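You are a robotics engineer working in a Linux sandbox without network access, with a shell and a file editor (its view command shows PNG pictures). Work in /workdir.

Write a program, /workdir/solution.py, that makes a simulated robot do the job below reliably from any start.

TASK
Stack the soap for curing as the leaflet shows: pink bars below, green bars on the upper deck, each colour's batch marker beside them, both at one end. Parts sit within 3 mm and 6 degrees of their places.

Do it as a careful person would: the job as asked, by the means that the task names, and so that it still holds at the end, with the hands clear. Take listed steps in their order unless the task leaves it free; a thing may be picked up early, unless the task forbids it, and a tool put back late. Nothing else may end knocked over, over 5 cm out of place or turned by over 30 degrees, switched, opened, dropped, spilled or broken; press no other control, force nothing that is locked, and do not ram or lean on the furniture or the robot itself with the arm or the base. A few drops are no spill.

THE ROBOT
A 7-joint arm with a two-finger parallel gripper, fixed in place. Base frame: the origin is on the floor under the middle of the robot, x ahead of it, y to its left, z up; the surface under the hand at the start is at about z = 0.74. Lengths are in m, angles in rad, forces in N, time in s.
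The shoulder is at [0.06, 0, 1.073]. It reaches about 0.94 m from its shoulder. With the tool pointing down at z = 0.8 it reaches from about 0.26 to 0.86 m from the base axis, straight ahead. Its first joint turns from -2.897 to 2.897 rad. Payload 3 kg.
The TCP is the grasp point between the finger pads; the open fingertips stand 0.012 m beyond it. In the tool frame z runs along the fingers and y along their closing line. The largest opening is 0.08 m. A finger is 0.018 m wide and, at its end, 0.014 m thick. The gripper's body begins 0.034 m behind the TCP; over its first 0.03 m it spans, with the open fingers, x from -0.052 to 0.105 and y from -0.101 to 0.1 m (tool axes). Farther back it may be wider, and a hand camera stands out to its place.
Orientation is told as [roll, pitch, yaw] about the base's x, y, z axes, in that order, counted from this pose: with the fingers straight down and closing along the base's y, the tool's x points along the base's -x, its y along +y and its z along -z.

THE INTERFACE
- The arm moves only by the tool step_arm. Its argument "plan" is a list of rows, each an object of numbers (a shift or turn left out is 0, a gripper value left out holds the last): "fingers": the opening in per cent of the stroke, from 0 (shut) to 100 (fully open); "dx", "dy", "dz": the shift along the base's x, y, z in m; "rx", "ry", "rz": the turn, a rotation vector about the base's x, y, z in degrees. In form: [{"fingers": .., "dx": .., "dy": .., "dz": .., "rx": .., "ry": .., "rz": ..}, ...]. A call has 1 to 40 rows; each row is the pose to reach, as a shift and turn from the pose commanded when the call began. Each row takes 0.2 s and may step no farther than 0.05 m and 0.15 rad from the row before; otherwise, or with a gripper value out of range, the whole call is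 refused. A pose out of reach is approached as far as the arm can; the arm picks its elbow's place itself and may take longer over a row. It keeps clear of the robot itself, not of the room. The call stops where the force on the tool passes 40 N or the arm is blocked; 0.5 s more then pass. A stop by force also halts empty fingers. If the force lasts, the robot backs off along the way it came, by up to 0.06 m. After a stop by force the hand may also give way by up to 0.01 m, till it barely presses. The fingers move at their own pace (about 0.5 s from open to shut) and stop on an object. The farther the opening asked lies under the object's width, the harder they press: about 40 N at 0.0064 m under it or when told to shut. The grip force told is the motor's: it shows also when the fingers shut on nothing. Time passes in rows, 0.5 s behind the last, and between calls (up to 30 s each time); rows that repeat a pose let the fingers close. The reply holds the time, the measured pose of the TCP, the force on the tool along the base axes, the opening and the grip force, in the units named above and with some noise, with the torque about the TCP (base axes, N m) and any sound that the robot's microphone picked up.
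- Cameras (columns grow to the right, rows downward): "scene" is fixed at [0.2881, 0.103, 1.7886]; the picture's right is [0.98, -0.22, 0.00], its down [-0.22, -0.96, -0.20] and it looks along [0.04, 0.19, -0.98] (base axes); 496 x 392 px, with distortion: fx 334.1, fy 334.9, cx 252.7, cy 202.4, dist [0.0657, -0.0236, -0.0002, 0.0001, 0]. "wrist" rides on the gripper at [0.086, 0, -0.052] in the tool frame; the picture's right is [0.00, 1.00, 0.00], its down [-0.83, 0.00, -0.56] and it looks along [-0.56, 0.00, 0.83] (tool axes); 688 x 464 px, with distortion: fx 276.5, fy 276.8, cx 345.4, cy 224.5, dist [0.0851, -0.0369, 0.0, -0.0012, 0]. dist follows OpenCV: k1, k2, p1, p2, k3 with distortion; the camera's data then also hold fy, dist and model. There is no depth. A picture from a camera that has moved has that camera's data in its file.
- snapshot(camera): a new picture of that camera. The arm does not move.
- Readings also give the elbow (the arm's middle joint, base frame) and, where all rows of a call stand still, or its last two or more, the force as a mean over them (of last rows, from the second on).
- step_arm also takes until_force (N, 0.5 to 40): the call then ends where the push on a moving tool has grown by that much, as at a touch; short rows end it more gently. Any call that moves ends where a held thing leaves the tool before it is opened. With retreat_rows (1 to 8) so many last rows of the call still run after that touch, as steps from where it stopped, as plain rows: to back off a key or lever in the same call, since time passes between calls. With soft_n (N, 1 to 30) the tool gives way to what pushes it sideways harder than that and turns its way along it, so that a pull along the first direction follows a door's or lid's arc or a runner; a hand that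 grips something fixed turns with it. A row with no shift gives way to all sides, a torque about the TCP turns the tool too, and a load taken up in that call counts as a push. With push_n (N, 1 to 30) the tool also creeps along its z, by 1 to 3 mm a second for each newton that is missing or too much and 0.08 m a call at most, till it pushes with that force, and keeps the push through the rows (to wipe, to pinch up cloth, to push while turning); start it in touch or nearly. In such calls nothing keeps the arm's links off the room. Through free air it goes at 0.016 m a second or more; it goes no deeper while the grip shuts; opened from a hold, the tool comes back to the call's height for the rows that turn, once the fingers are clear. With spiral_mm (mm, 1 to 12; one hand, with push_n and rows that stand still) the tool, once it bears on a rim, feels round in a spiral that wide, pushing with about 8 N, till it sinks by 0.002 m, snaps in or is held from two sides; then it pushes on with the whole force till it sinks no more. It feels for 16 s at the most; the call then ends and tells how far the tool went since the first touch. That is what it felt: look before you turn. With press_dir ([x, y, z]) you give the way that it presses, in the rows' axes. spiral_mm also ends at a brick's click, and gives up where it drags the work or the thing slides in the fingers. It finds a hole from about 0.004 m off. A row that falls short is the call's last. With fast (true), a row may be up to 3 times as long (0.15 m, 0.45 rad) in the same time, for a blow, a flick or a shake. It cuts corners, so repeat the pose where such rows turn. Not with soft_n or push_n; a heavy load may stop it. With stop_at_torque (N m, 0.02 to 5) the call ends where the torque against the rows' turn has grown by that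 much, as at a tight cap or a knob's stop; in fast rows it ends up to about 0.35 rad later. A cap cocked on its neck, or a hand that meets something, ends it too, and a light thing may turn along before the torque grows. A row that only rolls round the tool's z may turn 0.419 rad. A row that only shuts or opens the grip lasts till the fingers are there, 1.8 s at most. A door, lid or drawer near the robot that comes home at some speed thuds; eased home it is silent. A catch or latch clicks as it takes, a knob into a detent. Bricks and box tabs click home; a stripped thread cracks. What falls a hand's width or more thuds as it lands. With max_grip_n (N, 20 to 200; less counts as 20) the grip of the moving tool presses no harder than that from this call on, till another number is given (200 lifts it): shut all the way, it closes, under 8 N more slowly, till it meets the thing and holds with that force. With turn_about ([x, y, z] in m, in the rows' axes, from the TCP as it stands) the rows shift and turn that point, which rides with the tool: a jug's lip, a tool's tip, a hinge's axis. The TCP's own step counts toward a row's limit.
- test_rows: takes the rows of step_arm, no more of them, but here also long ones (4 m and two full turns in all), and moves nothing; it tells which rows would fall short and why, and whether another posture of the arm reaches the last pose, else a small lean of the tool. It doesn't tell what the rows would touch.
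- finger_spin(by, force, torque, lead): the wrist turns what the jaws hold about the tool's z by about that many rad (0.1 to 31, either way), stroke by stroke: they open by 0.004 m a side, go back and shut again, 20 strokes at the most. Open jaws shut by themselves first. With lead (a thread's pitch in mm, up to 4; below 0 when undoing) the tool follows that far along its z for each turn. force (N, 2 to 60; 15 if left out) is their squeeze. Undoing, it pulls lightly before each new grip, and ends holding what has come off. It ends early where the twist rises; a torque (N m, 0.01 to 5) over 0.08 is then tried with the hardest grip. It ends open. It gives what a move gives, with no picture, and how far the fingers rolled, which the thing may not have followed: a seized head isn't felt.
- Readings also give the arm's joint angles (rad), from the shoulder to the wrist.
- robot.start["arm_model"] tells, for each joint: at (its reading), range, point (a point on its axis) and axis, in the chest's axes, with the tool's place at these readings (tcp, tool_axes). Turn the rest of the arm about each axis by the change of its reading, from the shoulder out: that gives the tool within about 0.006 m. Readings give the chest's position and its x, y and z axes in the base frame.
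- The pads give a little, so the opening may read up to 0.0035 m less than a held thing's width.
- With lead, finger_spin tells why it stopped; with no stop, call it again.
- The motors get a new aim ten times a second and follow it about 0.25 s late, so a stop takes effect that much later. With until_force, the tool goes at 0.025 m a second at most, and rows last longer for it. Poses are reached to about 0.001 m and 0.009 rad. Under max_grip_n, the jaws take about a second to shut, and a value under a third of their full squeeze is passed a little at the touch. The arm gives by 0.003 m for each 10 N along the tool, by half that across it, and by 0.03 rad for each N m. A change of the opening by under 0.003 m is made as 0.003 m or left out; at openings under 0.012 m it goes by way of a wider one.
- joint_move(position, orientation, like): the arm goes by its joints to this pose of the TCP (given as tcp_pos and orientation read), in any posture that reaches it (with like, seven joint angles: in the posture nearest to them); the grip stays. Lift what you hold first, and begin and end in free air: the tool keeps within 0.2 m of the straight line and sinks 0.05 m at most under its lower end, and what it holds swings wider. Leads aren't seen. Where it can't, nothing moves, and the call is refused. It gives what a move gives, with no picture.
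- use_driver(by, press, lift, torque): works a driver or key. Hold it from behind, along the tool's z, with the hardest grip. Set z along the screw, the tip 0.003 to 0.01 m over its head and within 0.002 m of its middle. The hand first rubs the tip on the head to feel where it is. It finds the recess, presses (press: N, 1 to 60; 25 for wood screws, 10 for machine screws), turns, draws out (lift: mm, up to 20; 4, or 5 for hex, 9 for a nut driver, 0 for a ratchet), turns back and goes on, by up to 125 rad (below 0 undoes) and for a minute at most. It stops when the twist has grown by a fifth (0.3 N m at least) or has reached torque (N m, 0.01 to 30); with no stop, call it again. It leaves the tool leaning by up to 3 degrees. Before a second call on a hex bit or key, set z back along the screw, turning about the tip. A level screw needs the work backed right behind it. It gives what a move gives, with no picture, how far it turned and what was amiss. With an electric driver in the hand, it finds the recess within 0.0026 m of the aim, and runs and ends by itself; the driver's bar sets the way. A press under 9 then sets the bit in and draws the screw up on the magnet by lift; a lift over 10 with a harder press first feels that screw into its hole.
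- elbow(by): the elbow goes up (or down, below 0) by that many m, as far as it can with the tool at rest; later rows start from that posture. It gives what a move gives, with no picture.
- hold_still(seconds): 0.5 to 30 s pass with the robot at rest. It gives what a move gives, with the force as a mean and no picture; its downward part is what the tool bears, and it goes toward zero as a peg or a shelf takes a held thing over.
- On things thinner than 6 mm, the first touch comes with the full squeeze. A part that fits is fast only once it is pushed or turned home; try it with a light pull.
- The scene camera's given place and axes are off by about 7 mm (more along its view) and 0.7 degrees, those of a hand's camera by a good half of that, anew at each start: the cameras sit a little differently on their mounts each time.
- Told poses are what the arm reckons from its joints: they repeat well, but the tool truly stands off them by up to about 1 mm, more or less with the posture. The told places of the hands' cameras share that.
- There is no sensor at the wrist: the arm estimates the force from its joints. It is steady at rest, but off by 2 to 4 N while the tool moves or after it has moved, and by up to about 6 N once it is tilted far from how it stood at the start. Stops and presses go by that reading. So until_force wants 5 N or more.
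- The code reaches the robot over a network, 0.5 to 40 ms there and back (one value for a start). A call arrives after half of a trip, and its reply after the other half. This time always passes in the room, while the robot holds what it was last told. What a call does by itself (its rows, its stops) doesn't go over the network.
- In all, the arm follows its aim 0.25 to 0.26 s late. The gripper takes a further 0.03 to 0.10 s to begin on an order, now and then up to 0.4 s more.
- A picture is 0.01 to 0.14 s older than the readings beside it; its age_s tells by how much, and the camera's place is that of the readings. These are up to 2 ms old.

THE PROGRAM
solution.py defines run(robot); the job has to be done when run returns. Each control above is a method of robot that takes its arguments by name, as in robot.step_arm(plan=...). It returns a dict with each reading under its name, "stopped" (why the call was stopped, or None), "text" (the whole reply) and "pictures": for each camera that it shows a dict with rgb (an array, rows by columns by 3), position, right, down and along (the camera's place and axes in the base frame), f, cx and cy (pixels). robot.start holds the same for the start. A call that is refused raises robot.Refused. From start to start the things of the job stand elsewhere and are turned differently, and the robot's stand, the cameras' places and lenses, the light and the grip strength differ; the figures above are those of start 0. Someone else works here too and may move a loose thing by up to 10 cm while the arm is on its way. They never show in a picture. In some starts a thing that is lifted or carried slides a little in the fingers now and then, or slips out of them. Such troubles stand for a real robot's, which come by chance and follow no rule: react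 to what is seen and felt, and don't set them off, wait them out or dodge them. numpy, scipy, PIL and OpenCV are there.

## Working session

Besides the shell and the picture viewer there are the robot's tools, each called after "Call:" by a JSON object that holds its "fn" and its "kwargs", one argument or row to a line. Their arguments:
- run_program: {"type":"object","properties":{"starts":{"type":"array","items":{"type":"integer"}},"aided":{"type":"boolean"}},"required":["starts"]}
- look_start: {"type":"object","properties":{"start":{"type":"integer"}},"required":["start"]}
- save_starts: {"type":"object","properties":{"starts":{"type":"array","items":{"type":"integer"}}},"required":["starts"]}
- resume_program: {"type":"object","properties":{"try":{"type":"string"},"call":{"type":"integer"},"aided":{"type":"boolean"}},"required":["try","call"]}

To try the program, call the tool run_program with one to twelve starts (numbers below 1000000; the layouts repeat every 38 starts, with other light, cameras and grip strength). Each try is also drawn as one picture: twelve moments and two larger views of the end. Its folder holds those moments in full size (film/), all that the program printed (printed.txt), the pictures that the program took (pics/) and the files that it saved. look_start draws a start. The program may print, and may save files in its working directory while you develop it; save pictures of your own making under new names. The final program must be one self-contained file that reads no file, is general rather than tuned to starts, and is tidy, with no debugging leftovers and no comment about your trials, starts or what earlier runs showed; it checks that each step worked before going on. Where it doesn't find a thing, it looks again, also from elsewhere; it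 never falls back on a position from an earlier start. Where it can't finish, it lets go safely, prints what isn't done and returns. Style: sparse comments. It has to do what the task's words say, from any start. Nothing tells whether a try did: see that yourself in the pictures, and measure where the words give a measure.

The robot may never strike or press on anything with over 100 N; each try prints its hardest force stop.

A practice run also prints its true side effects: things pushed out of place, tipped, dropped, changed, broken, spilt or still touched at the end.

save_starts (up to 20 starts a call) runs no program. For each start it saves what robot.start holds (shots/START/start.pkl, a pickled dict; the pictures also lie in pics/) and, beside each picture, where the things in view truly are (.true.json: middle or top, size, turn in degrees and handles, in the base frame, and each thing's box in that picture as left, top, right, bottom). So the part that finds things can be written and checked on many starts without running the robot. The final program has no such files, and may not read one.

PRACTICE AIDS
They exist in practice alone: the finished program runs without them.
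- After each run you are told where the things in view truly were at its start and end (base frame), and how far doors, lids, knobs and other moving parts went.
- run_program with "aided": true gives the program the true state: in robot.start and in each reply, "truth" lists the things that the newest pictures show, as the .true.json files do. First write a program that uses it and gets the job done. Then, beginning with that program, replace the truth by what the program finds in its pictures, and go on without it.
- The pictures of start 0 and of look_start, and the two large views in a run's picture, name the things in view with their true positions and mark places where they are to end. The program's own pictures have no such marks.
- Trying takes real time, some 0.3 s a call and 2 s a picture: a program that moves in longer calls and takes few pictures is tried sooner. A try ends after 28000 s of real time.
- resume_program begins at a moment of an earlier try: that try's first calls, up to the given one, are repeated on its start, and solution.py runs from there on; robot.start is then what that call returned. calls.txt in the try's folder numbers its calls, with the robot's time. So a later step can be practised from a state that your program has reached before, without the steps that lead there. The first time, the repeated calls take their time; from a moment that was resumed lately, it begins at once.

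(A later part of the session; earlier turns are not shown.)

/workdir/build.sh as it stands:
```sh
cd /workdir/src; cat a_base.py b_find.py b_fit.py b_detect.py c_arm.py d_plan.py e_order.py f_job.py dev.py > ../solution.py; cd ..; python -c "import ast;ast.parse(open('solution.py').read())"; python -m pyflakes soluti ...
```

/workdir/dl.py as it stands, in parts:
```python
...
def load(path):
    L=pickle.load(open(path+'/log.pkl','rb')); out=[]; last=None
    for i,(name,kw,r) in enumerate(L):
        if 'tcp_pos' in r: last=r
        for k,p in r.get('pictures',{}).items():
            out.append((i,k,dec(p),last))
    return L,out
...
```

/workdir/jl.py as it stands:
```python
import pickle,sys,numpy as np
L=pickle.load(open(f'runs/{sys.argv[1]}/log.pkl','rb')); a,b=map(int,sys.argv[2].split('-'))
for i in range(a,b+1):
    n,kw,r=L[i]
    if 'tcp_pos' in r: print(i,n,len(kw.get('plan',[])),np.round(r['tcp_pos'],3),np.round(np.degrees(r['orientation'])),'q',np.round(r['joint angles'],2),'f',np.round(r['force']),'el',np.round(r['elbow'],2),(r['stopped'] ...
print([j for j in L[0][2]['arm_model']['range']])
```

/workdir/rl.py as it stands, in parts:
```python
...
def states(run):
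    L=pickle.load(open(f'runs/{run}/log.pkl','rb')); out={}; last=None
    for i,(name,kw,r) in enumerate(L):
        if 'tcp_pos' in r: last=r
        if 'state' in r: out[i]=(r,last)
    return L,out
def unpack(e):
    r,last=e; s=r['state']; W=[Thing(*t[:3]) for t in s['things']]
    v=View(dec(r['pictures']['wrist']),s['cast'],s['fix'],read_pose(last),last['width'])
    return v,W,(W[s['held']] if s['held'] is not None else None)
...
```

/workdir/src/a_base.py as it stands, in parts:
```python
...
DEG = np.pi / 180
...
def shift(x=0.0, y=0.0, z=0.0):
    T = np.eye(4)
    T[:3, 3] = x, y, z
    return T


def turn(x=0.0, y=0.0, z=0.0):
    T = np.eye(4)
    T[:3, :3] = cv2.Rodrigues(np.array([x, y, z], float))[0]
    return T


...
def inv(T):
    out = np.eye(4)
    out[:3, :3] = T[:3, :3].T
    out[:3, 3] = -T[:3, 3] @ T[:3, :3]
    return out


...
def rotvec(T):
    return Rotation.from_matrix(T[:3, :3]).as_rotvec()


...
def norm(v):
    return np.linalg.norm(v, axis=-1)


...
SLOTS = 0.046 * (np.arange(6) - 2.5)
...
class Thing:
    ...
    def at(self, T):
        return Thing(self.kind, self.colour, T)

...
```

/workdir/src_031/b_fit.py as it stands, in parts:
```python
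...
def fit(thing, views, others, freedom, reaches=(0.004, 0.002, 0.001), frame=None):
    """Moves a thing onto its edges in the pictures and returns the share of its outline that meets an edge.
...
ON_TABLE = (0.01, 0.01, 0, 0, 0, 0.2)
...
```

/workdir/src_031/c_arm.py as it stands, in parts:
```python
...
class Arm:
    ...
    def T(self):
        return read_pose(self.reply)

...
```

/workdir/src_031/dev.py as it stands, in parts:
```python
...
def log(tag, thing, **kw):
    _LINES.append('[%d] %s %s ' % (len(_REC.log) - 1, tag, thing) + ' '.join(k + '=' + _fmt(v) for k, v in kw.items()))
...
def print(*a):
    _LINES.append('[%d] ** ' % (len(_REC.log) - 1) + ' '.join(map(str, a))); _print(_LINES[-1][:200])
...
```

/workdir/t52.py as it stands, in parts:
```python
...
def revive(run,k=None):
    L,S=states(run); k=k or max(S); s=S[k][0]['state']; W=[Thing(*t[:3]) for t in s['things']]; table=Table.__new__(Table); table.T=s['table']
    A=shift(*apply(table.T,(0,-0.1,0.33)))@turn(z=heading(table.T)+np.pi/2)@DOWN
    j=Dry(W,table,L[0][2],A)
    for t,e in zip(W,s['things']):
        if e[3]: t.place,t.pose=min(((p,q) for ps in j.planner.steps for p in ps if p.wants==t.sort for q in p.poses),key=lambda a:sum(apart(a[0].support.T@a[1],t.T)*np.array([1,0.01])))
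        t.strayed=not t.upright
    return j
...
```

```bash
cd /workdir; python jl.py 032_start22 325-372 | cut -c1-175; grep -n -E "^\[3[2-7][0-9]\]" runs/032_start22/log.txt | cut -c1-150
```

```text
325 step_arm 1 [0.461 0.366 0.932] [-0. -0. 45.] q [ 0.64  0.18  0.11  2.23 -0.03  0.73 -0.01] f [-0.  1. -1.] el [0.17 0.09 1.37] stopped in row 1: the force on 
326 step_arm 1 [0.461 0.366 0.932] [-0. -0. 45.] q [ 0.64  0.18  0.11  2.23 -0.03  0.73 -0.01] f [-0.  1. -2.] el [0.17 0.09 1.37]  
327 step_arm 4 [0.46  0.366 0.982] [-0. -0. 45.] q [ 0.63  0.09  0.11  2.2  -0.02  0.85 -0.02] f [ 1.  1. -2.] el [0.14 0.07 1.38]  
329 step_arm 10 [0.56  0.168 0.852] [  0. -15.  49.] q [ 0.35  0.28  0.01  2.42  0.53  0.24 -1.  ] f [-0.  1.  0.] el [0.22 0.06 1.35]  
331 step_arm 4 [0.561 0.169 0.798] [  0. -15.  49.] q [ 0.29  0.44  0.1   2.37  0.66  0.13 -1.13] f [ 0.  1. -0.] el [0.26 0.07 1.32]  
332 step_arm 1 [0.561 0.169 0.798] [  0. -15.  49.] q [ 0.28  0.44  0.1   2.37  0.66  0.13 -1.13] f [ 1.  1. -1.] el [0.26 0.07 1.32]  
333 step_arm 2 [0.56  0.169 0.824] [  0. -15.  49.] q [ 0.33  0.36  0.04  2.4   0.6   0.19 -1.07] f [ 0.  1. -3.] el [0.24 0.06 1.34]  
334 step_arm 20 [0.139 0.418 0.828] [  0. -15.  49.] q [ 1.23  0.41  0.4   2.31  2.21 -0.41 -1.56] f [ 1.  0. -2.] el [0.09 0.19 1.33]  
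335 step_arm 20 [0.126 0.552 0.828] [  1. -15.  49.] q [ 1.57  0.7  -0.02  1.67  2.86 -0.57 -2.22] f [-0.  0. -4.] el [0.06 0.27 1.26]  
336 step_arm 3 [0.127 0.551 0.84 ] [  1. -16.  49.] q [ 1.56  0.67 -0.02  1.69  2.85 -0.57 -2.21] f [ 0.  1. -3.] el [0.06 0.26 1.27]  
337 step_arm 3 [0.126 0.549 0.849] [  1. -16.  48.] q [ 1.56  0.64 -0.01  1.71  2.84 -0.58 -2.2 ] f [-0.  0. -5.] el [0.06 0.26 1.28]  
338 step_arm 2 [0.128 0.548 0.858] [  1. -17.  49.] q [ 1.55  0.62 -0.    1.72  2.83 -0.58 -2.21] f [-0.  1. -2.] el [0.06 0.25 1.28]  
339 step_arm 1 [0.128 0.547 0.869] [  2. -17.  49.] q [ 1.55  0.59  0.    1.74  2.83 -0.58 -2.2 ] f [ 0. -0. -4.] el [0.06 0.25 1.29]  
340 elbow 0 [0.128 0.547 0.869] [  2. -17.  49.] q [ 1.55  0.59  0.    1.74  2.83 -0.58 -2.2 ] f [ 0. -0. -4.] el [0.06 0.25 1.29]  
341 step_arm 20 [0.39  0.198 0.829] [  1. -16.  40.] q [ 0.77  0.15 -0.    2.7   1.58  0.01 -1.51] f [-1.  1. -2.] el [0.15 0.09 1.37]  
342 step_arm 9 [0.441 0.148 0.831] [  0. -15.  -0.] q [ 1.31  0.25 -0.68  2.74  0.94 -0.01 -0.28] f [ 1.  0. -2.] el [0.15 0.12 1.36]  
343 elbow 0 [0.441 0.148 0.831] [  0. -15.  -0.] q [ 1.16  0.2  -0.62  2.81  0.46 -0.06  0.1 ] f [ 1.  1. -4.] el [0.16 0.1  1.37]  
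344 step_arm 2 [0.441 0.148 0.831] [  0. -15.  -0.] q [ 1.16  0.2  -0.62  2.81  0.46 -0.06  0.1 ] f [ 1.  0. -4.] el [0.16 0.1  1.37]  
345 step_arm 17 [0.442 0.147 0.798] [  0. -15.  -0.] q [ 0.76  0.3  -0.24  2.78  0.4  -0.17  0.14] f [ 0.  0. -1.] el [0.2  0.1  1.35] stopped in row 15: the force o 
346 step_arm 1 [0.442 0.147 0.798] [  0. -15.  -0.] q [ 0.76  0.3  -0.24  2.78  0.4  -0.17  0.14] f [ 0.  0. -0.] el [0.2  0.1  1.35]  
347 step_arm 4 [0.441 0.148 0.848] [  0. -15.  -0.] q [ 1.51  0.17 -0.98  2.82  0.43  0.    0.13] f [ 0. -0. -3.] el [0.13 0.09 1.38]  
348 elbow 0 [0.442 0.148 0.848] [  0. -15.  -0.] q [ 1.51  0.17 -0.98  2.82  0.43  0.    0.13] f [-0. -0. -3.] el [0.13 0.09 1.38]  
349 step_arm 17 [0.477 0.151 0.895] [ -0.  12. -90.] q [ 1.87  0.39 -1.52  2.55  0.96  0.74  1.17] f [-1.  1. -1.] el [0.1  0.14 1.36]  
351 elbow 0 [0.477 0.151 0.895] [ -0.  12. -90.] q [ 1.86  0.2  -1.5   2.58  0.74  0.61  1.31] f [-0.  1. -1.] el [0.12 0.09 1.38]  
352 step_arm 20 [0.411 0.288 1.167] [-0.  5. -2.] q [ 2.54  0.65 -2.15  2.09  0.55  1.54  0.25] f [ 1. -0. -2.] el [-0.03  0.14  1.35]  
353 step_arm 8 [0.372 0.368 1.166] [ 0.  0. 50.] q [ 2.59  0.73 -2.06  2.05  0.63  1.5  -0.51] f [ 2. -0. -2.] el [-0.06  0.16  1.34]  
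354 joint_move 0 [0.372 0.368 1.166] [ 0.  0. 50.] q [ 0.87 -0.24  0.    2.09  0.    1.3  -0.  ] f [-1.  2. -2.] el [0.06 0.   1.4 ]  
355 step_arm 15 [0.435 0.147 0.913] [-0. -0. -0.] q [ 0.51 -0.14 -0.15  2.71 -0.04  0.57  0.41] f [ 0.  0. -1.] el [0.1  0.01 1.4 ]  
357 step_arm 14 [0.478 0.105 0.912] [ 0. -0. 89.] q [ 0.55 -0.07 -0.31  2.62 -0.03  0.59 -1.3 ] f [-1.  2. -2.] el [0.12 0.01 1.39]  
359 step_arm 16 [0.519 0.148 0.912] [  0.   0. 180.] q [ 0.56  0.07 -0.24  2.45  0.02  0.62 -2.84] f [-1. -1. -1.] el [0.16 0.04 1.38]  
361 step_arm 20 [0.216 0.361 1.032] [-1. 10. 66.] q [ 0.68 -0.36  0.47  2.48  0.16  1.17 -0.12] f [ 1.  0. -1.] el [0.   0.   1.39]  
362 step_arm 4 [0.16  0.401 1.032] [ 0. 12. 45.] q [ 0.69 -0.3   0.57  2.42  0.27  1.19  0.31] f [ 0. -0. -3.] el [0.01 0.02 1.4 ]  
364 elbow 0 [0.16  0.401 1.032] [ 0. 12. 45.] q [ 0.69 -0.3   0.57  2.42  0.27  1.19  0.31] f [ 0. -0. -3.] el [0.01 0.02 1.4 ]  
365 step_arm 6 [0.097 0.57  1.031] [ 0. 12. 25.] q [0.77 0.22 0.73 1.95 0.04 1.13 1.04] f [ 0.  1. -3.] el [0.11 0.13 1.37]  
367 elbow 0 [0.097 0.57  1.031] [ 0. 12. 25.] q [0.77 0.22 0.73 1.95 0.04 1.13 1.04] f [ 0.  1. -3.] el [0.11 0.13 1.37]  
368 step_arm 5 [0.239 0.662 1.031] [-0. 12. 45.] q [ 0.86  0.68  0.62  1.28 -0.26  1.47  0.66] f [ 1.  1. -3.] el [0.19 0.22 1.28]  
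370 elbow 0 [0.238 0.662 1.032] [-0. 12. 45.] q [ 0.96  0.64  0.47  1.28 -0.16  1.45  0.62] f [ 0.  1. -2.] el [0.17 0.22 1.28]  
371 step_arm 12 [0.302 0.43  1.032] [ -0.  12. -30.] q [ 0.67 -0.11  0.32  2.3   0.3   0.98  1.35] f [-1.  2. -2.] el [0.08 0.05 1.4 ]  
[[-2.86234, 2.86234], [-1.72788, 1.72788], [-2.86234, 2.86234], [0.10472, 3.03687], [-2.86234, 2.86234], [-0.57596, 3.12414], [-3.64774, 2.07694]]
239:[320] travel green bar rows=22 top=971.80
240:[323] load green bar first=1.01 sup=1.02 gain=0.99 d=(0.0 0.0 -0.0) r=(0.0 0.0 0.0) n=128
241:[323] locate deck kept=0.65 best=0.66 moved=0.1mm/0.0°
242:[325] down green bar off=(-0.0 -0.2 -13.1) r=(0.2 -0.1 0.2) touched=True short=0.10 f=(-0.2 0.8 -1.1)
243:[328] put green bar sup=0.95 d=(1.0 1.1 0.0) r=(0.0 0.0 -0.4)
244:[328] MOVE green bar cost=5.17 to=('bar', 'green')
245:[328] travel None rows=10 top=981.82
246:[330] locate green bar kept=0.70 best=0.85 moved=1.2mm/0.4°
247:[332] grip green bar width=25.90 off=(-0.7 0.0 -0.0) r=(0.2 -0.2 0.2) lean=15.00 at=(0.0 35.0 58.5)
248:[333] travel green bar rows=48 top=972.42
249:[335] ** Setback: the arm doesn't get there: out of reach.
250:[336] ** Setback: the arm stopped: out of reach.
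251:[337] ** Setback: the arm stopped: out of reach.
252:[338] ** Setback: the arm stopped: out of reach.
253:[340] travel green bar rows=29 top=869.80
254:[345] down green bar off=(-8.0 0.4 -32.0) r=(0.0 -0.2 0.1) touched=True short=0.00 f=(0.4 0.3 -0.6)
255:[351] unwind None rows=28 q=(1.9 0.2 -1.5 2.6 0.7 0.6 1.3)
256:[354] unwound None q=(0.9 -0.2 0.0 2.1 0.0 1.3 -0.0)
257:[360] offer green bar at=(476.0 148.0 773.7) z=(0.0 0.0 1.0) score=0.97 sup=0.64 fill=0.94 seen=4.00
258:[360] offer green bar at=(491.9 147.8 773.7) z=(0.0 0.0 1.0) score=0.67 sup=0.37 fill=0.91 seen=4.00
259:[360] offer green bar at=(462.6 148.3 773.7) z=(0.0 0.0 1.0) score=0.66 sup=0.40 fill=0.86 seen=4.00
260:[360] offer green bar at=(282.4 462.4 784.0) z=(0.0 1.0 0.0) score=0.60 sup=0.25 fill=0.45 seen=1.17
261:[360] offer green bar at=(477.4 146.4 753.0) z=(-1.0 0.0 0.0) score=0.52 sup=0.09 fill=0.64 seen=4.00
262:[360] offer green bar at=(264.2 477.5 784.0) z=(0.0 1.0 0.0) score=0.40 sup=0.29 fill=0.61 seen=1.04
263:[360] offer green bar at=(461.5 131.5 753.0) z=(-1.0 0.0 0.0) score=0.38 sup=0.13 fill=0.52 seen=4.00
264:[360] offer green bar at=(490.9 132.4 753.0) z=(-1.0 0.0 0.0) score=0.38 sup=0.15 fill=0.55 seen=4.00
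265:[360] offer green bar at=(475.7 147.8 771.8) z=(0.0 -0.0 -1.0) score=0 sup=0.66 fill=0.95 seen=4.00
266:[360] offer green bar at=(476.0 147.9 773.8) z=(0.0 0.0 1.0) score=0 sup=0.65 fill=0.95 seen=4.00
267:[360] offer green bar at=(476.0 147.9 773.8) z=(0.0 -0.0 1.0) score=0 sup=0.65 fill=0.95 seen=4.00
268:[360] offer green bar at=(475.8 147.9 771.8) z=(0.0 -0.0 -1.0) score=0 sup=0.66 fill=0.95 seen=4.00
269:[360] offer green bar at=(476.0 147.8 773.8) z=(0.0 0.0 1.0) score=0 sup=0.66 fill=0.95 seen=4.00
270:[360] offer green bar at=(475.8 147.9 771.8) z=(0.0 -0.0 -1.0) score=0 sup=0.67 fill=0.95 seen=4.00
271:[360] ridges green bar a=1.75 b=0.00
272:[360] examined green bar n=4 at=(476.0 148.0 773.7) z=(0.0 0.0 1.0)
```

```bash
cd /workdir; cat > t81.py <<'E'
import pickle,glob,numpy as np
for d in ['runs/032_start24','runs/032_start28','runs/032_start27','runs/032_start20']:
    L=pickle.load(open(d+'/log.pkl','rb')); print(d)
    for i,(n,kw,r) in enumerate(L):
        if 'joint angles' in r and (r['joint angles'][5]<-0.3 or abs(r['joint angles'][4])>1.9):
            print(i,n,len(kw.get('plan',[])),np.round(r['tcp_pos'],3),np.round(np.degrees(r['orientation'])),'q',np.round(r['joint angles'],2),(r['stopped'] or '')[:30])
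E
python t81.py
```

```text
runs/032_start24
409 step_arm 9 [0.657 0.171 0.874] [   0.   45. -135.] q [-0.61  0.82  0.74  1.86 -2.41 -0.17 -1.66] 
410 elbow 0 [0.657 0.171 0.874] [   0.   45. -135.] q [-0.61  0.81  0.74  1.86 -2.41 -0.17 -1.66] 
412 step_arm 4 [0.655 0.171 0.819] [   0.   45. -135.] q [-0.66  0.98  0.78  1.84 -2.49 -0.07 -1.72] 
413 step_arm 1 [0.656 0.171 0.819] [   0.   45. -135.] q [-0.66  0.98  0.78  1.83 -2.49 -0.07 -1.72] 
414 step_arm 2 [0.656 0.171 0.843] [   0.   45. -135.] q [-0.64  0.91  0.77  1.85 -2.45 -0.11 -1.7 ] 
415 elbow 0 [0.656 0.171 0.844] [  -0.   45. -135.] q [-0.61  0.89  0.79  1.79 -2.81 -0.14 -1.3 ] 
417 step_arm 14 [0.336 0.298 0.831] [  0. -45.  89.] q [-0.73  0.84  1.09  2.89 -0.15 -0.36 -1.29] 
418 elbow 0 [0.336 0.298 0.831] [  0. -45.  89.] q [-0.42  0.65  0.69  2.79 -0.94 -0.48 -0.53] 
420 step_arm 4 [0.336 0.298 0.804] [  0. -45.  89.] q [-0.32  0.72  0.59  2.77 -0.86 -0.54 -0.63] 
421 step_arm 1 [0.336 0.298 0.8  ] [ -0. -45.  90.] q [-0.3   0.74  0.58  2.76 -0.86 -0.55 -0.65] stopped in row 1: the force on
422 step_arm 1 [0.336 0.298 0.8  ] [ -0. -45.  90.] q [-0.3   0.74  0.58  2.76 -0.86 -0.55 -0.65] 
423 step_arm 4 [0.336 0.298 0.85 ] [ -0. -45.  90.] q [-0.5   0.6   0.76  2.8  -1.   -0.45 -0.44] 
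425 elbow 0 [0.336 0.298 0.85 ] [ -0. -45.  90.] q [-0.42  0.56  0.68  2.79 -1.08 -0.49 -0.36] 
runs/032_start28
120 step_arm 20 [0.185 0.47  0.831] [ -0. -30.  78.] q [ 2.    0.55 -0.86  2.59 -0.86 -0.56  0.87] 
121 step_arm 7 [0.207 0.411 0.834] [  0. -30. 100.] q [ 1.28  0.39 -0.39  2.65 -1.14 -0.58  0.37] 
122 elbow 0 [0.207 0.411 0.833] [  0. -30. 100.] q [ 0.9   0.35 -0.01  2.69 -1.03 -0.47  0.19] 
124 step_arm 4 [0.207 0.411 0.806] [ -0. -30. 100.] q [ 0.98  0.44 -0.06  2.69 -0.87 -0.53  0.05] 
125 step_arm 15 [0.207 0.411 0.798] [ -0. -30. 100.] q [ 0.99  0.47 -0.07  2.68 -0.84 -0.56  0.02] stopped in row 8: the force on
126 step_arm 10 [0.207 0.411 0.788] [ -0. -30. 100.] q [ 0.98  0.51 -0.04  2.68 -0.77 -0.58 -0.04] stopped in row 10: the force o
127 step_arm 1 [0.207 0.412 0.788] [ -0. -30. 100.] q [ 0.97  0.5  -0.04  2.68 -0.78 -0.56 -0.03] 
128 step_arm 4 [0.207 0.411 0.837] [ -0. -30. 100.] q [ 0.82  0.33  0.07  2.7  -1.01 -0.44  0.17] 
130 elbow 0 [0.207 0.412 0.837] [ -0. -30. 100.] q [ 0.82  0.33  0.07  2.7  -1.01 -0.44  0.17] 
322 step_arm 19 [0.135 0.512 0.817] [  0. -30.  90.] q [ 0.77  0.52  0.48  2.21 -2.35  0.03  1.92] 
323 elbow 0 [0.135 0.512 0.817] [  0. -30.  90.] q [ 0.77  0.52  0.48  2.21 -2.35  0.03  1.92] 
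325 step_arm 4 [0.134 0.512 0.791] [ -0. -30.  90.] q [ 0.66  0.62  0.58  2.21 -2.37  0.12  1.86] 
326 step_arm 1 [0.134 0.513 0.786] [  0. -30.  90.] q [ 0.66  0.64  0.58  2.2  -2.38  0.13  1.86] stopped in row 1: the force on
327 step_arm 1 [0.134 0.513 0.786] [  0. -30.  90.] q [ 0.66  0.64  0.58  2.2  -2.38  0.13  1.86] 
328 step_arm 4 [0.134 0.512 0.836] [  0. -30.  90.] q [ 0.61  0.5   0.62  2.27 -2.15  0.06  1.66] 
330 elbow 0 [0.134 0.512 0.836] [  0. -30.  90.] q [ 0.8   0.46  0.44  2.22 -2.33 -0.01  1.92] 
357 step_arm 4 [0.569 0.206 0.79 ] [  0. -30.  45.] q [ 0.2   0.55  0.28  2.13  1.98  0.04 -2.35] 
358 step_arm 1 [0.568 0.206 0.786] [  0. -30.  45.] q [ 0.22  0.56  0.26  2.13  2.    0.05 -2.37] stopped in row 1: the force on
359 step_arm 1 [0.569 0.206 0.786] [  0. -30.  45.] q [ 0.22  0.56  0.26  2.13  2.    0.05 -2.37] 
runs/032_start27
332 step_arm 19 [0.36  0.373 0.836] [ -0. -45.  90.] q [-0.01  0.61  0.48  2.56 -1.05 -0.53 -0.17] 
333 elbow 0 [0.36  0.373 0.836] [ -0. -45.  90.] q [-0.01  0.61  0.48  2.56 -1.05 -0.53 -0.17] 
335 step_arm 4 [0.36  0.373 0.809] [ -0. -45.  90.] q [-0.02  0.71  0.49  2.56 -0.93 -0.54 -0.34] 
336 step_arm 1 [0.36  0.373 0.805] [ -0. -45.  91.] q [-0.    0.72  0.48  2.55 -0.92 -0.54 -0.35] stopped in row 1: the force on
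337 step_arm 1 [0.36  0.373 0.805] [ -0. -45.  91.] q [-0.    0.72  0.48  2.55 -0.92 -0.54 -0.35] 
338 step_arm 4 [0.36  0.373 0.856] [ -0. -45.  91.] q [-0.22  0.61  0.7   2.6  -1.02 -0.42 -0.23] 
340 elbow 0 [0.36  0.373 0.855] [ -0. -45.  90.] q [-0.11  0.58  0.57  2.57 -1.12 -0.48 -0.1 ] 
345 step_arm 4 [0.345 0.377 0.808] [   0.   60. -180.] q [ 0.39  0.55  0.76  2.49 -1.95  1.28 -0.4 ] 
346 step_arm 1 [0.345 0.378 0.808] [   0.   60. -180.] q [ 0.39  0.55  0.76  2.49 -1.95  1.28 -0.4 ] 
350 step_arm 4 [0.203 0.508 0.818] [ -0. -30.  91.] q [ 1.05  0.47  0.08  2.5  -0.57 -0.35  0.12] 
351 elbow 0 [0.203 0.508 0.818] [ -0. -30.  91.] q [ 1.04  0.47  0.08  2.5  -0.57 -0.35  0.12] 
353 step_arm 4 [0.203 0.508 0.79 ] [ -0. -30.  91.] q [ 1.1   0.55  0.03  2.47 -0.52 -0.41  0.08] 
354 step_arm 1 [0.203 0.509 0.788] [ -0. -30.  91.] q [ 1.1   0.56  0.03  2.47 -0.52 -0.42  0.07] stopped in row 1: the force on
355 step_arm 1 [0.203 0.508 0.788] [ -0. -30.  91.] q [ 1.1   0.56  0.03  2.47 -0.52 -0.42  0.07] 
356 step_arm 4 [0.203 0.508 0.838] [ -0. -30.  91.] q [ 0.97  0.41  0.15  2.52 -0.61 -0.3   0.15] 
runs/032_start20
176 step_arm 20 [0.29  0.504 0.824] [ -0. -30.  76.] q [ 0.95  0.48  0.1   2.46 -0.32 -0.31  0.04] 
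178 step_arm 4 [0.289 0.503 0.797] [  0. -30.  72.] q [ 1.04  0.55  0.03  2.44 -0.23 -0.37  0.04] 
179 step_arm 15 [0.29  0.503 0.779] [  0. -30.  72.] q [ 1.05  0.61  0.02  2.42 -0.22 -0.41  0.03] stopped in row 15: the force o
180 step_arm 1 [0.29  0.503 0.779] [  0. -30.  72.] q [ 1.05  0.61  0.02  2.42 -0.22 -0.41  0.03] 
181 step_arm 4 [0.29  0.503 0.829] [  0. -30.  72.] q [ 1.    0.45  0.07  2.47 -0.24 -0.31  0.05] 
```

```bash
cd /workdir; cat t52.py; cat mkres.py; tail -30 runs/031_start164/log.txt | cut -c1-170
```

```text
from sim import *
import phys
from rl import states
def revive(run,k=None):
    L,S=states(run); k=k or max(S); s=S[k][0]['state']; W=[Thing(*t[:3]) for t in s['things']]; table=Table.__new__(Table); table.T=s['table']
    A=shift(*apply(table.T,(0,-0.1,0.33)))@turn(z=heading(table.T)+np.pi/2)@DOWN
    j=Dry(W,table,L[0][2],A)
    for t,e in zip(W,s['things']):
        if e[3]: t.place,t.pose=min(((p,q) for ps in j.planner.steps for p in ps if p.wants==t.sort for q in p.poses),key=lambda a:sum(apart(a[0].support.T@a[1],t.T)*np.array([1,0.01])))
        t.strayed=not t.upright
    return j
if __name__=='__main__':
  for run in sys.argv[1:]:
    j=revive(run); G['print']=lambda *a:j.out.append('!'+a[0][:30]); t0=time.time()
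    try: j.work()
    except Failure as e: j.out.append('FAIL '+str(e))
    print(run,time.time()-t0,' '.join(j.out))
# solution.py that goes on from the state at a snapshot of an earlier try: python mkres.py RUN CALL [survey]
import sys,pickle,base64,zlib,subprocess,numpy as np
run,call=sys.argv[1],int(sys.argv[2]); L=pickle.load(open(f'runs/{run}/log.pkl','rb'))
k=max(i for i,e in enumerate(L[:call+1]) if 'state' in e[2]); s=L[k][2]['state']
st={a:b for a,b in L[0][2].items() if a!='text'}; st['pictures']={'wrist':dict(st['pictures']['wrist'])}; st['pictures']['wrist']['rgb']=None
def plain(o):
    if isinstance(o,np.ndarray): return o.tolist()
    if isinstance(o,np.generic): return o.item()
    if isinstance(o,dict): return {a:plain(b) for a,b in o.items()}
    if isinstance(o,(list,tuple)): return [plain(b) for b in o]
    return o
subprocess.run(['sh','build.sh'])
open('solution.py','a').write(f'''
_S,_ST={plain(s)!r},{plain(st)!r}
_run2=run
def run(robot):
    class P:
        Refused=robot.Refused; start=_ST
        def __getattr__(s,n): return getattr(robot,n)
    _ST['pictures']['wrist']['rgb']=np.zeros((464,688,3),np.uint8)
    _run2(P())
def _first(self):
    self.arm.reply=self.robot.hold_still(seconds=0.5); self.arm.aim=self.arm.T
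    self.cast,self.fix=np.float32(_S['cast']),np.array(_S['fix']); self.things+=[Thing(k,c,np.array(T)) for k,c,T,_ in _S['things']]
    table=Table.__new__(Table); table.T=np.array(_S['table']); self.planner=Planner(self.things,table,self.kinematics)
    for t,e in zip(self.things,_S['things']):
        if e[3]: t.place,t.pose=min(((p,q) for ps in self.planner.steps for p in ps if p.wants==t.sort for q in p.poses),key=lambda a:sum(apart(a[0].support.T@a[1],t.T)*np.array([1,0.01])))
    self.begun=True
    if _S['held'] is not None: del self.things[_S['held']]
    {'self.recover()' if len(sys.argv)>3 else 'pass'}
    for t in self.things: t.strayed=not t.upright
Job.first_survey=_first
''')
print('state from call',k)
[1337] offer green bar at=(395.5 596.0 784.0) z=(0.0 1.0 0.0) score=0.49 sup=0.11 fill=0.53 seen=1.56
[1337] offer green bar at=(442.3 593.4 773.7) z=(0.0 0.0 1.0) score=0.45 sup=0.18 fill=0.69 seen=3.37
[1337] offer green bar at=(411.1 593.7 753.0) z=(-1.0 0.0 0.0) score=0.34 sup=0.20 fill=0.57 seen=1.49
[1337] offer green bar at=(422.6 582.0 780.6) z=(-0.8 0.2 0.5) score=0 sup=0.28 fill=0.76 seen=2.06
[1337] offer green bar at=(424.2 580.7 781.0) z=(-0.8 -0.2 -0.6) score=0 sup=0.37 fill=0.74 seen=2.11
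[1337] offer green bar at=(430.7 604.3 776.6) z=(0.9 0.1 -0.4) score=0 sup=0.22 fill=0.81 seen=3.46
[1337] offer green bar at=(428.1 604.1 778.8) z=(0.9 -0.2 0.3) score=0 sup=0.22 fill=0.82 seen=2.96
[1348] offer green bar at=(425.3 600.9 773.7) z=(0.0 0.0 1.0) score=0.66 sup=0.51 fill=0.90 seen=2.82
[1348] offer green bar at=(423.1 581.1 773.7) z=(0.0 0.0 1.0) score=0.58 sup=0.38 fill=0.79 seen=2.65
[1348] offer green bar at=(216.5 698.5 784.0) z=(0.0 1.0 0.0) score=0.56 sup=0.09 fill=0.59 seen=2.63
[1348] offer green bar at=(206.8 694.0 773.7) z=(0.0 0.0 1.0) score=0.54 sup=0.16 fill=0.48 seen=2.45
[1348] offer green bar at=(416.8 587.9 753.0) z=(-1.0 0.0 0.0) score=0.49 sup=0.08 fill=0.67 seen=2.81
[1348] offer green bar at=(204.6 682.5 784.0) z=(0.0 1.0 0.0) score=0.47 sup=0.09 fill=0.53 seen=2.63
[1348] offer green bar at=(404.3 603.5 753.0) z=(-1.0 0.0 0.0) score=0.41 sup=0.14 fill=0.47 seen=2.94
[1348] offer green bar at=(190.3 664.9 784.0) z=(0.0 1.0 0.0) score=0.39 sup=0.16 fill=0.35 seen=2.65
[1348] offer green bar at=(425.7 605.8 772.9) z=(-0.0 0.0 -1.0) score=0 sup=0.72 fill=0.94 seen=2.83
[1348] offer green bar at=(425.7 606.0 774.4) z=(0.0 0.0 1.0) score=0 sup=0.76 fill=0.94 seen=2.87
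[1348] offer green bar at=(425.8 605.9 772.7) z=(-0.0 0.0 -1.0) score=0 sup=0.74 fill=0.94 seen=2.83
[1348] ridges green bar a=0.48 b=0.00
[1348] examined green bar n=4 at=(425.7 606.0 774.4) z=(0.0 0.0 1.0)
[1348] MOVE green bar cost=3.17 to=('bar', 'green')
[1348] travel None rows=25 top=979.85
[1351] locate green bar kept=0.59 best=0.78 moved=0.6mm/0.3°
[1353] grip green bar width=25.90 off=(0.1 -0.3 -0.5) r=(0.1 -0.2 0.3) lean=0.00 at=(0.0 0.0 58.5)
[1354] travel green bar rows=25 top=971.00
[1357] load green bar first=1.03 sup=1.03 gain=0.00 d=(-0.0 0.0 0.0) r=(0.0 -0.0 -0.0) n=128
[1357] locate deck kept=0.63 best=0.63 moved=0.3mm/0.0°
[1359] down green bar off=(-0.3 0.0 -13.4) r=(0.1 -0.1 0.1) touched=True short=0.10 f=(-0.6 0.9 0.4)
[1362] put green bar sup=0.90 d=(0.5 -0.4 0.0) r=(0.0 0.0 0.1)
[1362] ** Not finished: there is no room or reach for moving the green bar.
```

```bash
cd /workdir; export OMP_NUM_THREADS=1 OPENBLAS_NUM_THREADS=1; cat > t82.py <<'E'
from t52 import *
j=revive('031_start164'); P=j.planner
for t in j.things:
    if t.colour=='green':
        L=inv(P.deck.T)@t.T; print(t,t.done,np.round(1000*L[:3,3],1),np.round(rotvec(L)/DEG,1))
print(1000*SLOTS)
E
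python t82.py; grep -n "examined\|\*\*" runs/031_start164/log.txt | tail -20 | cut -c1-150
```

```text
green marker True [157.   0. -13.] [  0.   0. 180.]
green bar True [-23.   0.  -8.] [  0.   0. 180.]
green bar True [-69.   0.  -8.] [  0.   0. 180.]
green bar True [115.   0.  -8.] [  0.   0. 180.]
green bar True [69. -0. -8.] [  0.   0. 180.]
green bar True [23.  0. -8.] [  0.   0. 180.]
green bar False [-110.   114.4 -140.4] [  -0.2   -2.  -144.6]
[-115.  -69.  -23.   23.   69.  115.]
1136:[836] examined pink marker n=4 at=(534.3 393.7 770.9) z=(1.0 0.2 0.2)
1166:[855] examined pink marker n=4 at=(535.0 394.1 771.1) z=(1.0 0.2 0.1)
1170:[861] ** Setback: the hand met something on its way down to the pink marker.
1220:[900] examined pink marker n=4 at=(531.4 411.7 774.2) z=(1.0 -0.0 -0.0)
1281:[990] ** DROP pink bar row 3 of 9 [0.382 0.422 0.858]
1282:[991] ** STOP the held thing left the tool
1283:[991] ** Setback: the pink bar slipped out.
1323:[1020] examined pink bar n=4 at=(378.3 347.2 771.1) z=(-1.0 0.0 0.0)
1363:[1086] ** DROP green bar row 10 of 17 [0.565 0.159 0.829]
1364:[1087] ** STOP the held thing left the tool
1365:[1087] ** Setback: the green bar slipped out.
1404:[1117] examined green bar n=4 at=(601.2 186.6 773.7) z=(0.0 0.0 1.0)
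1472:[1212] ** DROP green bar row 1 of 20 [0.601 0.185 0.816]
1473:[1213] ** STOP dev
1474:[1213] ** Setback: the arm doesn't get there: dev.
1522:[1289] ** DROP green bar row 3 of 14 [0.456 0.587 0.937]
1523:[1290] ** STOP the held thing left the tool
1524:[1290] ** Setback: the green bar slipped out.
1589:[1348] examined green bar n=4 at=(425.7 606.0 774.4) z=(0.0 0.0 1.0)
1599:[1362] ** Not finished: there is no room or reach for moving the green bar.
```

View /workdir/runs/031_start164/film.png

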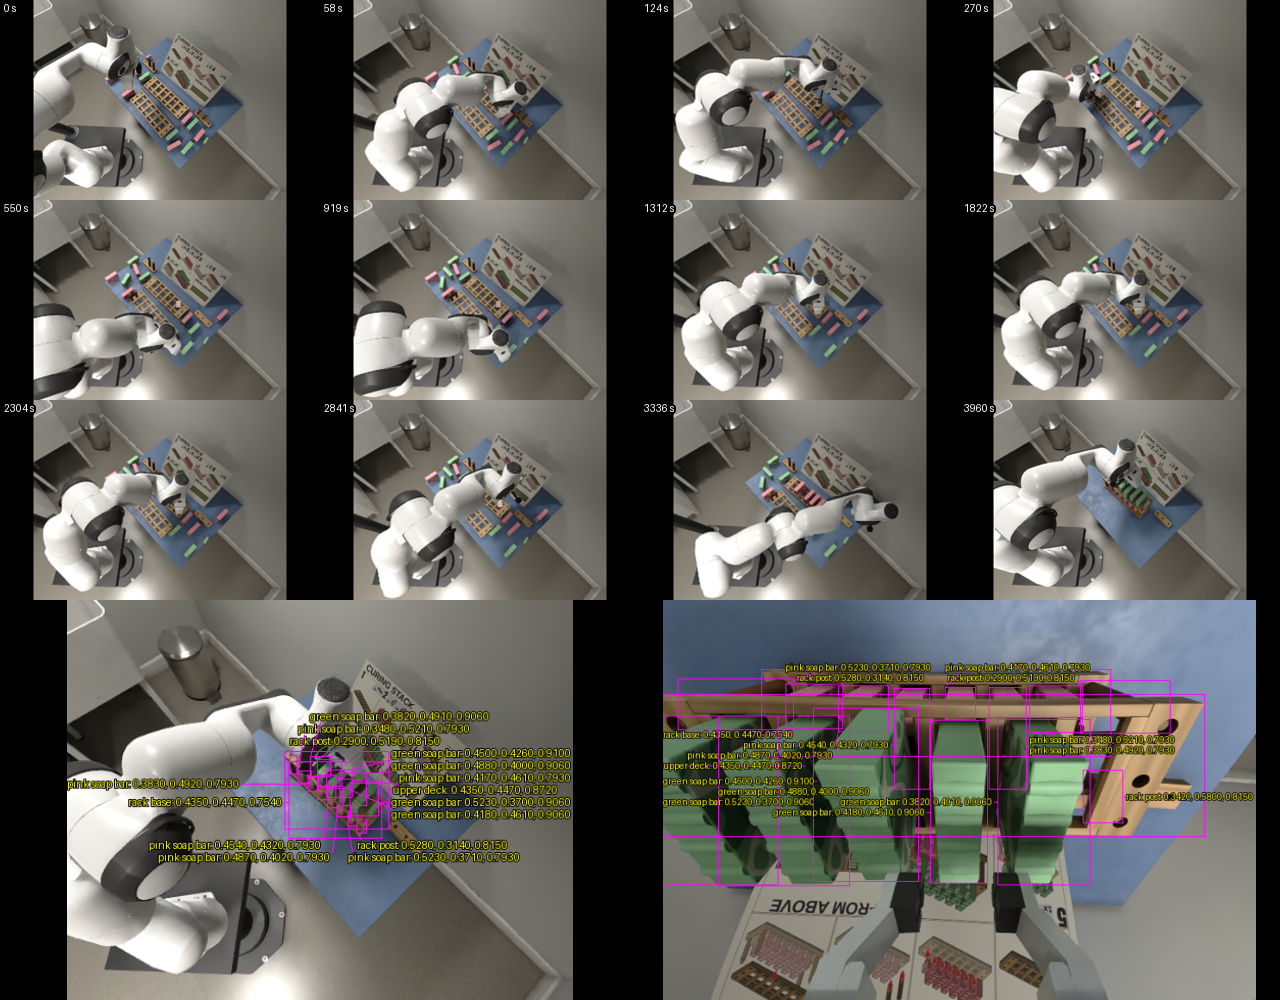

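```bash
cd /workdir; grep -v "offer\|stock" runs/031_start164/log.txt | awk -F'[][]' '$2>1180' | cut -c1-170; grep "stock green bar" runs/031_start164/log.txt | tail -12
```

```text
[1182] locate green marker kept=0.56 best=0.61 moved=0.1mm/0.9°
[1184] grip green marker width=43.60 off=(0.4 0.3 0.3) r=(-0.0 -0.0 0.0) lean=10.00 at=(0.0 0.0 34.0)
[1186] travel green marker rows=18 top=947.20
[1188] load green marker first=0.85 sup=0.92 gain=5.66 d=(-0.0 -0.0 0.0) r=(0.0 -0.0 -0.0) n=128
[1188] locate deck kept=0.70 best=0.69 moved=0.4mm/0.0°
[1190] down green marker off=(3.4 -0.8 -17.9) r=(0.0 0.1 -0.2) touched=True short=0.20 f=(0.3 0.3 -0.3)
[1193] put green marker sup=0.74 d=(-0.1 -0.7 0.0) r=(0.0 0.0 1.5)
[1193] MOVE green bar cost=0.78 to=('bar', 'green')
[1193] travel None rows=17 top=952.42
[1195] locate green bar kept=0.54 best=0.80 moved=1.2mm/0.2°
[1197] grip green bar width=25.90 off=(-0.4 -0.1 0.3) r=(-0.0 0.0 -0.3) lean=0.00 at=(0.0 0.0 45.5)
[1198] travel green bar rows=17 top=958.80
[1200] load green bar first=1.01 sup=1.07 gain=22.30 d=(-0.0 0.0 0.0) r=(-0.0 -0.0 0.0) n=128
[1200] locate deck kept=0.59 best=0.58 moved=0.6mm/0.1°
[1202] down green bar off=(0.6 -0.4 -12.8) r=(-0.1 -0.0 0.3) touched=True short=0.10 f=(1.1 0.9 0.5)
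[1205] put green bar sup=0.83 d=(-0.2 -0.9 0.0) r=(0.0 0.0 -0.4)
[1205] MOVE green bar cost=0.01 to=('bar', 'green')
[1205] travel None rows=15 top=993.70
[1208] locate green bar kept=0.77 best=0.81 moved=0.7mm/0.4°
[1210] grip green bar width=25.90 off=(-0.1 -0.0 -0.2) r=(0.1 0.1 0.3) lean=0.00 at=(0.0 0.0 45.5)
[1212] travel green bar rows=28 top=958.30
[1212] ** DROP green bar row 1 of 20 [0.601 0.185 0.816]
[1213] ** STOP dev
[1213] ** Setback: the arm doesn't get there: dev.
[1234] MOVE green bar cost=0.00 to=('bar', 'green')
[1234] travel green bar rows=7 top=1031.19
[1236] load green bar first=-0.36 sup=0.79 gain=647.10 d=(-4.5 0.2 27.4) r=(-0.0 -10.4 0.0) n=668
[1236] locate deck kept=0.54 best=0.59 moved=0.6mm/0.1°
[1238] down green bar off=(2.0 0.0 -12.7) r=(-0.1 -0.1 -0.2) touched=True short=6.74 f=(-0.2 -0.1 0.4)
[1239] down green bar off=(2.0 0.0 -12.7) r=(-0.1 -0.1 -0.2) touched=True short=6.74 f=(-0.4 0.9 -0.5)
[1240] load green bar first=-0.35 sup=0.82 gain=648.64 d=(-0.5 0.1 28.2) r=(-0.0 -8.7 0.0) n=128
[1243] down green bar off=(2.5 -0.5 -13.1) r=(-0.1 0.1 0.3) touched=True short=6.12 f=(-0.2 0.0 0.3)
[1244] down green bar off=(2.5 -0.5 -13.1) r=(-0.1 0.1 0.3) touched=True short=6.12 f=(-0.7 -0.3 0.5)
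[1245] load green bar first=-0.48 sup=0.84 gain=744.72 d=(-0.6 0.4 28.0) r=(-0.0 -8.1 0.0) n=128
[1248] down green bar off=(2.5 0.1 -12.2) r=(0.1 -0.1 0.2) touched=True short=3.97 f=(0.4 0.0 -0.3)
[1249] down green bar off=(2.5 0.1 -12.2) r=(0.1 -0.1 0.2) touched=True short=3.67 f=(0.5 0.6 1.2)
[1250] load green bar first=-0.36 sup=1.02 gain=792.08 d=(0.0 0.0 27.8) r=(-0.0 0.0 0.0) n=128
[1253] put green bar sup=0.59 d=(-0.0 1.1 0.0) r=(0.0 0.0 -0.6)
[1253] MOVE green bar cost=0.00 to=('bar', 'green')
[1253] travel None rows=14 top=1000.00
[1256] locate green bar kept=0.73 best=0.86 moved=0.7mm/0.6°
[1258] grip green bar width=25.90 off=(0.1 -0.2 -0.5) r=(-0.1 -0.3 0.2) lean=0.00 at=(0.0 0.0 45.5)
[1260] travel green bar rows=22 top=958.00
[1263] load green bar first=1.05 sup=1.05 gain=0.00 d=(-0.0 0.0 0.0) r=(-0.0 -0.0 0.0) n=128
[1263] locate deck kept=0.60 best=0.58 moved=0.1mm/0.1°
[1265] down green bar off=(0.1 -0.2 -12.9) r=(-0.2 0.0 -0.1) touched=True short=0.20 f=(-0.4 0.3 1.2)
[1268] put green bar sup=0.74 d=(0.4 0.4 0.0) r=(0.0 0.0 0.0)
[1268] MOVE green bar cost=3.17 to=('bar', 'green')
[1268] travel None rows=19 top=993.37
[1271] locate green bar kept=0.75 best=0.75 moved=1.1mm/0.0°
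[1273] grip green bar width=25.90 off=(0.0 -0.0 -0.2) r=(-0.0 0.0 -0.0) lean=0.00 at=(0.0 0.0 58.5)
[1275] travel green bar rows=28 top=971.30
[1278] load green bar first=0.95 sup=1.03 gain=47.05 d=(-0.0 -0.0 0.0) r=(-0.0 -0.0 0.0) n=128
[1278] locate deck kept=0.43 best=0.55 moved=0.9mm/0.1°
[1280] down green bar off=(0.2 -0.5 -13.1) r=(0.2 0.1 0.3) touched=True short=0.30 f=(0.2 0.1 0.9)
[1283] put green bar sup=0.73 d=(-1.0 -0.1 0.0) r=(0.0 0.0 -0.6)
[1283] MOVE green bar cost=3.22 to=('bar', 'green')
[1283] travel None rows=17 top=981.52
[1285] locate green bar kept=0.68 best=0.94 moved=0.9mm/0.6°
[1287] grip green bar width=25.90 off=(0.5 -0.6 0.2) r=(0.1 -0.1 0.2) lean=0.00 at=(0.0 0.0 58.5)
[1288] travel green bar rows=34 top=971.70
[1289] ** DROP green bar row 3 of 14 [0.456 0.587 0.937]
[1290] ** STOP the held thing left the tool
[1290] ** Setback: the green bar slipped out.
[1348] ridges green bar a=0.48 b=0.00
[1348] examined green bar n=4 at=(425.7 606.0 774.4) z=(0.0 0.0 1.0)
[1348] MOVE green bar cost=3.17 to=('bar', 'green')
[1348] travel None rows=25 top=979.85
[1351] locate green bar kept=0.59 best=0.78 moved=0.6mm/0.3°
[1353] grip green bar width=25.90 off=(0.1 -0.3 -0.5) r=(0.1 -0.2 0.3) lean=0.00 at=(0.0 0.0 58.5)
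[1354] travel green bar rows=25 top=971.00
[1357] load green bar first=1.03 sup=1.03 gain=0.00 d=(-0.0 0.0 0.0) r=(0.0 -0.0 -0.0) n=128
[1357] locate deck kept=0.63 best=0.63 moved=0.3mm/0.0°
[1359] down green bar off=(-0.3 0.0 -13.4) r=(0.1 -0.1 0.1) touched=True short=0.10 f=(-0.6 0.9 0.4)
[1362] put green bar sup=0.90 d=(0.5 -0.4 0.0) r=(0.0 0.0 0.1)
[1362] ** Not finished: there is no room or reach for moving the green bar.
[1234] stock green bar sup=0.63 fill=0.89 seen=4.46 moved=0.7mm/0.1°
[1234] stock green bar sup=0.61 fill=0.89 seen=3.02 moved=0.1mm/0.3°
[1314] stock green bar sup=0.75 fill=0.88 seen=3.43 moved=0.2mm/0.8°
[1314] stock green bar sup=0.56 fill=0.95 seen=4.73 moved=0.8mm/0.1°
[1314] stock green bar sup=0.68 fill=0.92 seen=4.33 moved=1.6mm/0.2°
[1314] stock green bar sup=0.75 fill=0.99 seen=3.37 moved=0.9mm/0.4°
[1314] stock green bar sup=0.17 fill=0.93 seen=3.37 moved=0.8mm/3.5°
[1337] stock green bar sup=0.70 fill=0.79 seen=5.01 moved=0.4mm/0.7°
[1337] stock green bar sup=0.57 fill=0.93 seen=3.31 moved=1.3mm/0.1°
[1337] stock green bar sup=0.67 fill=0.93 seen=4.36 moved=1.6mm/0.1°
[1337] stock green bar sup=0.65 fill=0.99 seen=3.18 moved=0.7mm/0.1°
[1337] stock green bar sup=0.17 fill=0.95 seen=4.29 moved=0.5mm/1.1°
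```

```bash
cd /workdir; cat rl.py dl.py; grep -h "down .* bar" runs/0{2[4-9],3}*/log.txt | sed -E 's/.*short=([-0-9.]+).*/\1/' | python -c "
import sys,numpy as np
a=np.array([float(x) for x in sys.stdin]); print(len(a)); print(np.histogram(a,[-30,-4.5,-3,-2,-1,1,2,3,4.5,6,9,30]))"
```

```text
# replay helpers
import sys,time
from dl import *
globals().update(code('a_base','b_find','b_fit','b_detect','c_arm'))
def states(run):
    L=pickle.load(open(f'runs/{run}/log.pkl','rb')); out={}; last=None
    for i,(name,kw,r) in enumerate(L):
        if 'tcp_pos' in r: last=r
        if 'state' in r: out[i]=(r,last)
    return L,out
def unpack(e):
    r,last=e; s=r['state']; W=[Thing(*t[:3]) for t in s['things']]
    v=View(dec(r['pictures']['wrist']),s['cast'],s['fix'],read_pose(last),last['width'])
    return v,W,(W[s['held']] if s['held'] is not None else None)
def draw(view,things,col=(0,255,255),k=1,only=None):
    im=cv2.resize(view.rgb[...,::-1],None,fx=k,fy=k,interpolation=cv2.INTER_CUBIC)
    for t in only or things:
        p=t.shape.outline(apply(inv(t.T),view.eye))[0]; w=apply(t.T,p); w=w[view.sees(w,things)]
        for u,v in (view.project(w)+0.5)*k-0.5: im[int(np.clip(round(v),0,im.shape[0]-1)),int(np.clip(round(u),0,im.shape[1]-1))]=col
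    return im[::-1,::-1].copy()
if __name__=='__main__':
    from mo import mosaic
    L,S=states(sys.argv[1]); ims=[]
    for i in map(int,sys.argv[2].split(',')):
        v,W,h=unpack(S[i]); im=draw(v,W); cv2.putText(im,str(i),(5,25),0,0.8,(0,255,255),2); ims.append(im)
    mosaic(ims,int(sys.argv[3]) if len(sys.argv)>3 else 2)
# dev helpers: load logs
import pickle, cv2, numpy as np, json, glob, os
def dec(p):
    p=dict(p); 
    if p['rgb'].ndim<3 or p['rgb'].shape[-1]!=3: p['rgb']=cv2.imdecode(p['rgb'],1)
    return p
def load(path):
    L=pickle.load(open(path+'/log.pkl','rb')); out=[]; last=None
    for i,(name,kw,r) in enumerate(L):
        if 'tcp_pos' in r: last=r
        for k,p in r.get('pictures',{}).items():
            out.append((i,k,dec(p),last))
    return L,out
def truth(n):
    out={}
    for f in sorted(glob.glob(f'shots/{n}/pics/*.true.json')):
        for t in json.load(open(f))['things']: out[tuple(t['centre'])]=t
    return list(out.values())
def code(*names):
    g={'log':lambda *a,**k:None}
    for n in names: exec(compile(open(f'/workdir/src/{n}.py').read(),f'src/{n}.py','exec'),g)
    return g
574
(array([  0,   1,   2,   4, 554,   7,   0,   2,   0,   4,   0]), array([-30. ,  -4.5,  -3. ,  -2. ,  -1. ,   1. ,   2. ,   3. ,   4.5,
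         6. ,   9. ,  30. ]))
```

```bash
cd /workdir; export OMP_NUM_THREADS=1 OPENBLAS_NUM_THREADS=1; cat > t83.py <<'E'
from rl import *
import re,multiprocessing as mp
def one(run):
    out=[]
    try: L,S=states(run); txt=open(f'runs/{run}/log.txt').read()
    except Exception: return out
    for m in re.finditer(r'\[(\d+)\] put (\w+) bar sup=([\d.]+)',txt):
        i=int(m[1])
        if i not in S: continue
        v,W,h=unpack(S[i]); s=S[i][0]['state']
        k=min((k for k,t in enumerate(W) if t.kind=='bar'),key=lambda k:norm(W[k].centre-v.tool[:3,3]))
        if not s['things'][k][3]: continue
        t=W[k]; o=[x for x in W if x is not t]
        a=t.at(t.T); sa=fit(a,[v],o,ON_TABLE)
        res=[]
        for sg in (-1,1):
            b=t.at(t.T@shift(0,sg*0.008,0.004)@turn(x=sg*5.2*DEG)); sb=fit(b,[v],o,ON_TABLE); res.append((sb,1000*(inv(t.T)@b.T)[1,3]*sg))
        out.append((run,i,sa,*max(res)))
    return out
if __name__=='__main__':
    runs=[os.path.basename(d) for d in sorted(glob.glob('runs/032_start*')+glob.glob('runs/030_start*'))]+['031_start164']
    with mp.Pool(2) as P: R=[x for r in P.map(one,runs) for x in r]
    pickle.dump(R,open('t83.pkl','wb'))
    a=np.array([r[2:] for r in R]); print(len(a)); print('seated',np.percentile(a[:,0],[0,1,5,25,50]).round(2)); print('gain',np.percentile(a[:,1]-a[:,0],[50,90,99,100]).round(2))
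    for r in sorted(R,key=lambda r:r[2]-r[3])[:8]: print(r[0],r[1],np.round(r[2:],2))
    print()
    for r in sorted(R,key=lambda r:r[2])[:8]: print(r[0],r[1],np.round(r[2:],2))
E
time python t83.py; python rl.py 031_start164 1236,1245,1250,1253
```

```text
286
seated [0.59 0.6  0.68 0.77 0.83]
gain [-0.34 -0.22 -0.13  0.24]
031_start164 1253 [0.59 0.83 9.82]
032_start20 343 [0.59 0.48 7.76]
032_start20 131 [0.61 0.49 8.01]
032_start29 306 [0.64 0.5  6.97]
032_start21 119 [0.65 0.51 6.2 ]
030_start277 94 [0.65 0.49 7.07]
032_start24 313 [0.67 0.51 6.51]
030_start237 328 [0.77 0.61 6.56]

032_start20 343 [0.59 0.48 7.76]
032_start29 58 [0.59 0.4  7.22]
031_start164 1253 [0.59 0.83 9.82]
032_start20 131 [0.61 0.49 8.01]
030_start277 241 [0.63 0.45 6.82]
032_start29 319 [0.63 0.44 6.45]
032_start29 306 [0.64 0.5  6.97]
030_start277 94 [0.65 0.49 7.07]
real	0m21.213s
user	0m38.518s
sys	0m0.991s
```

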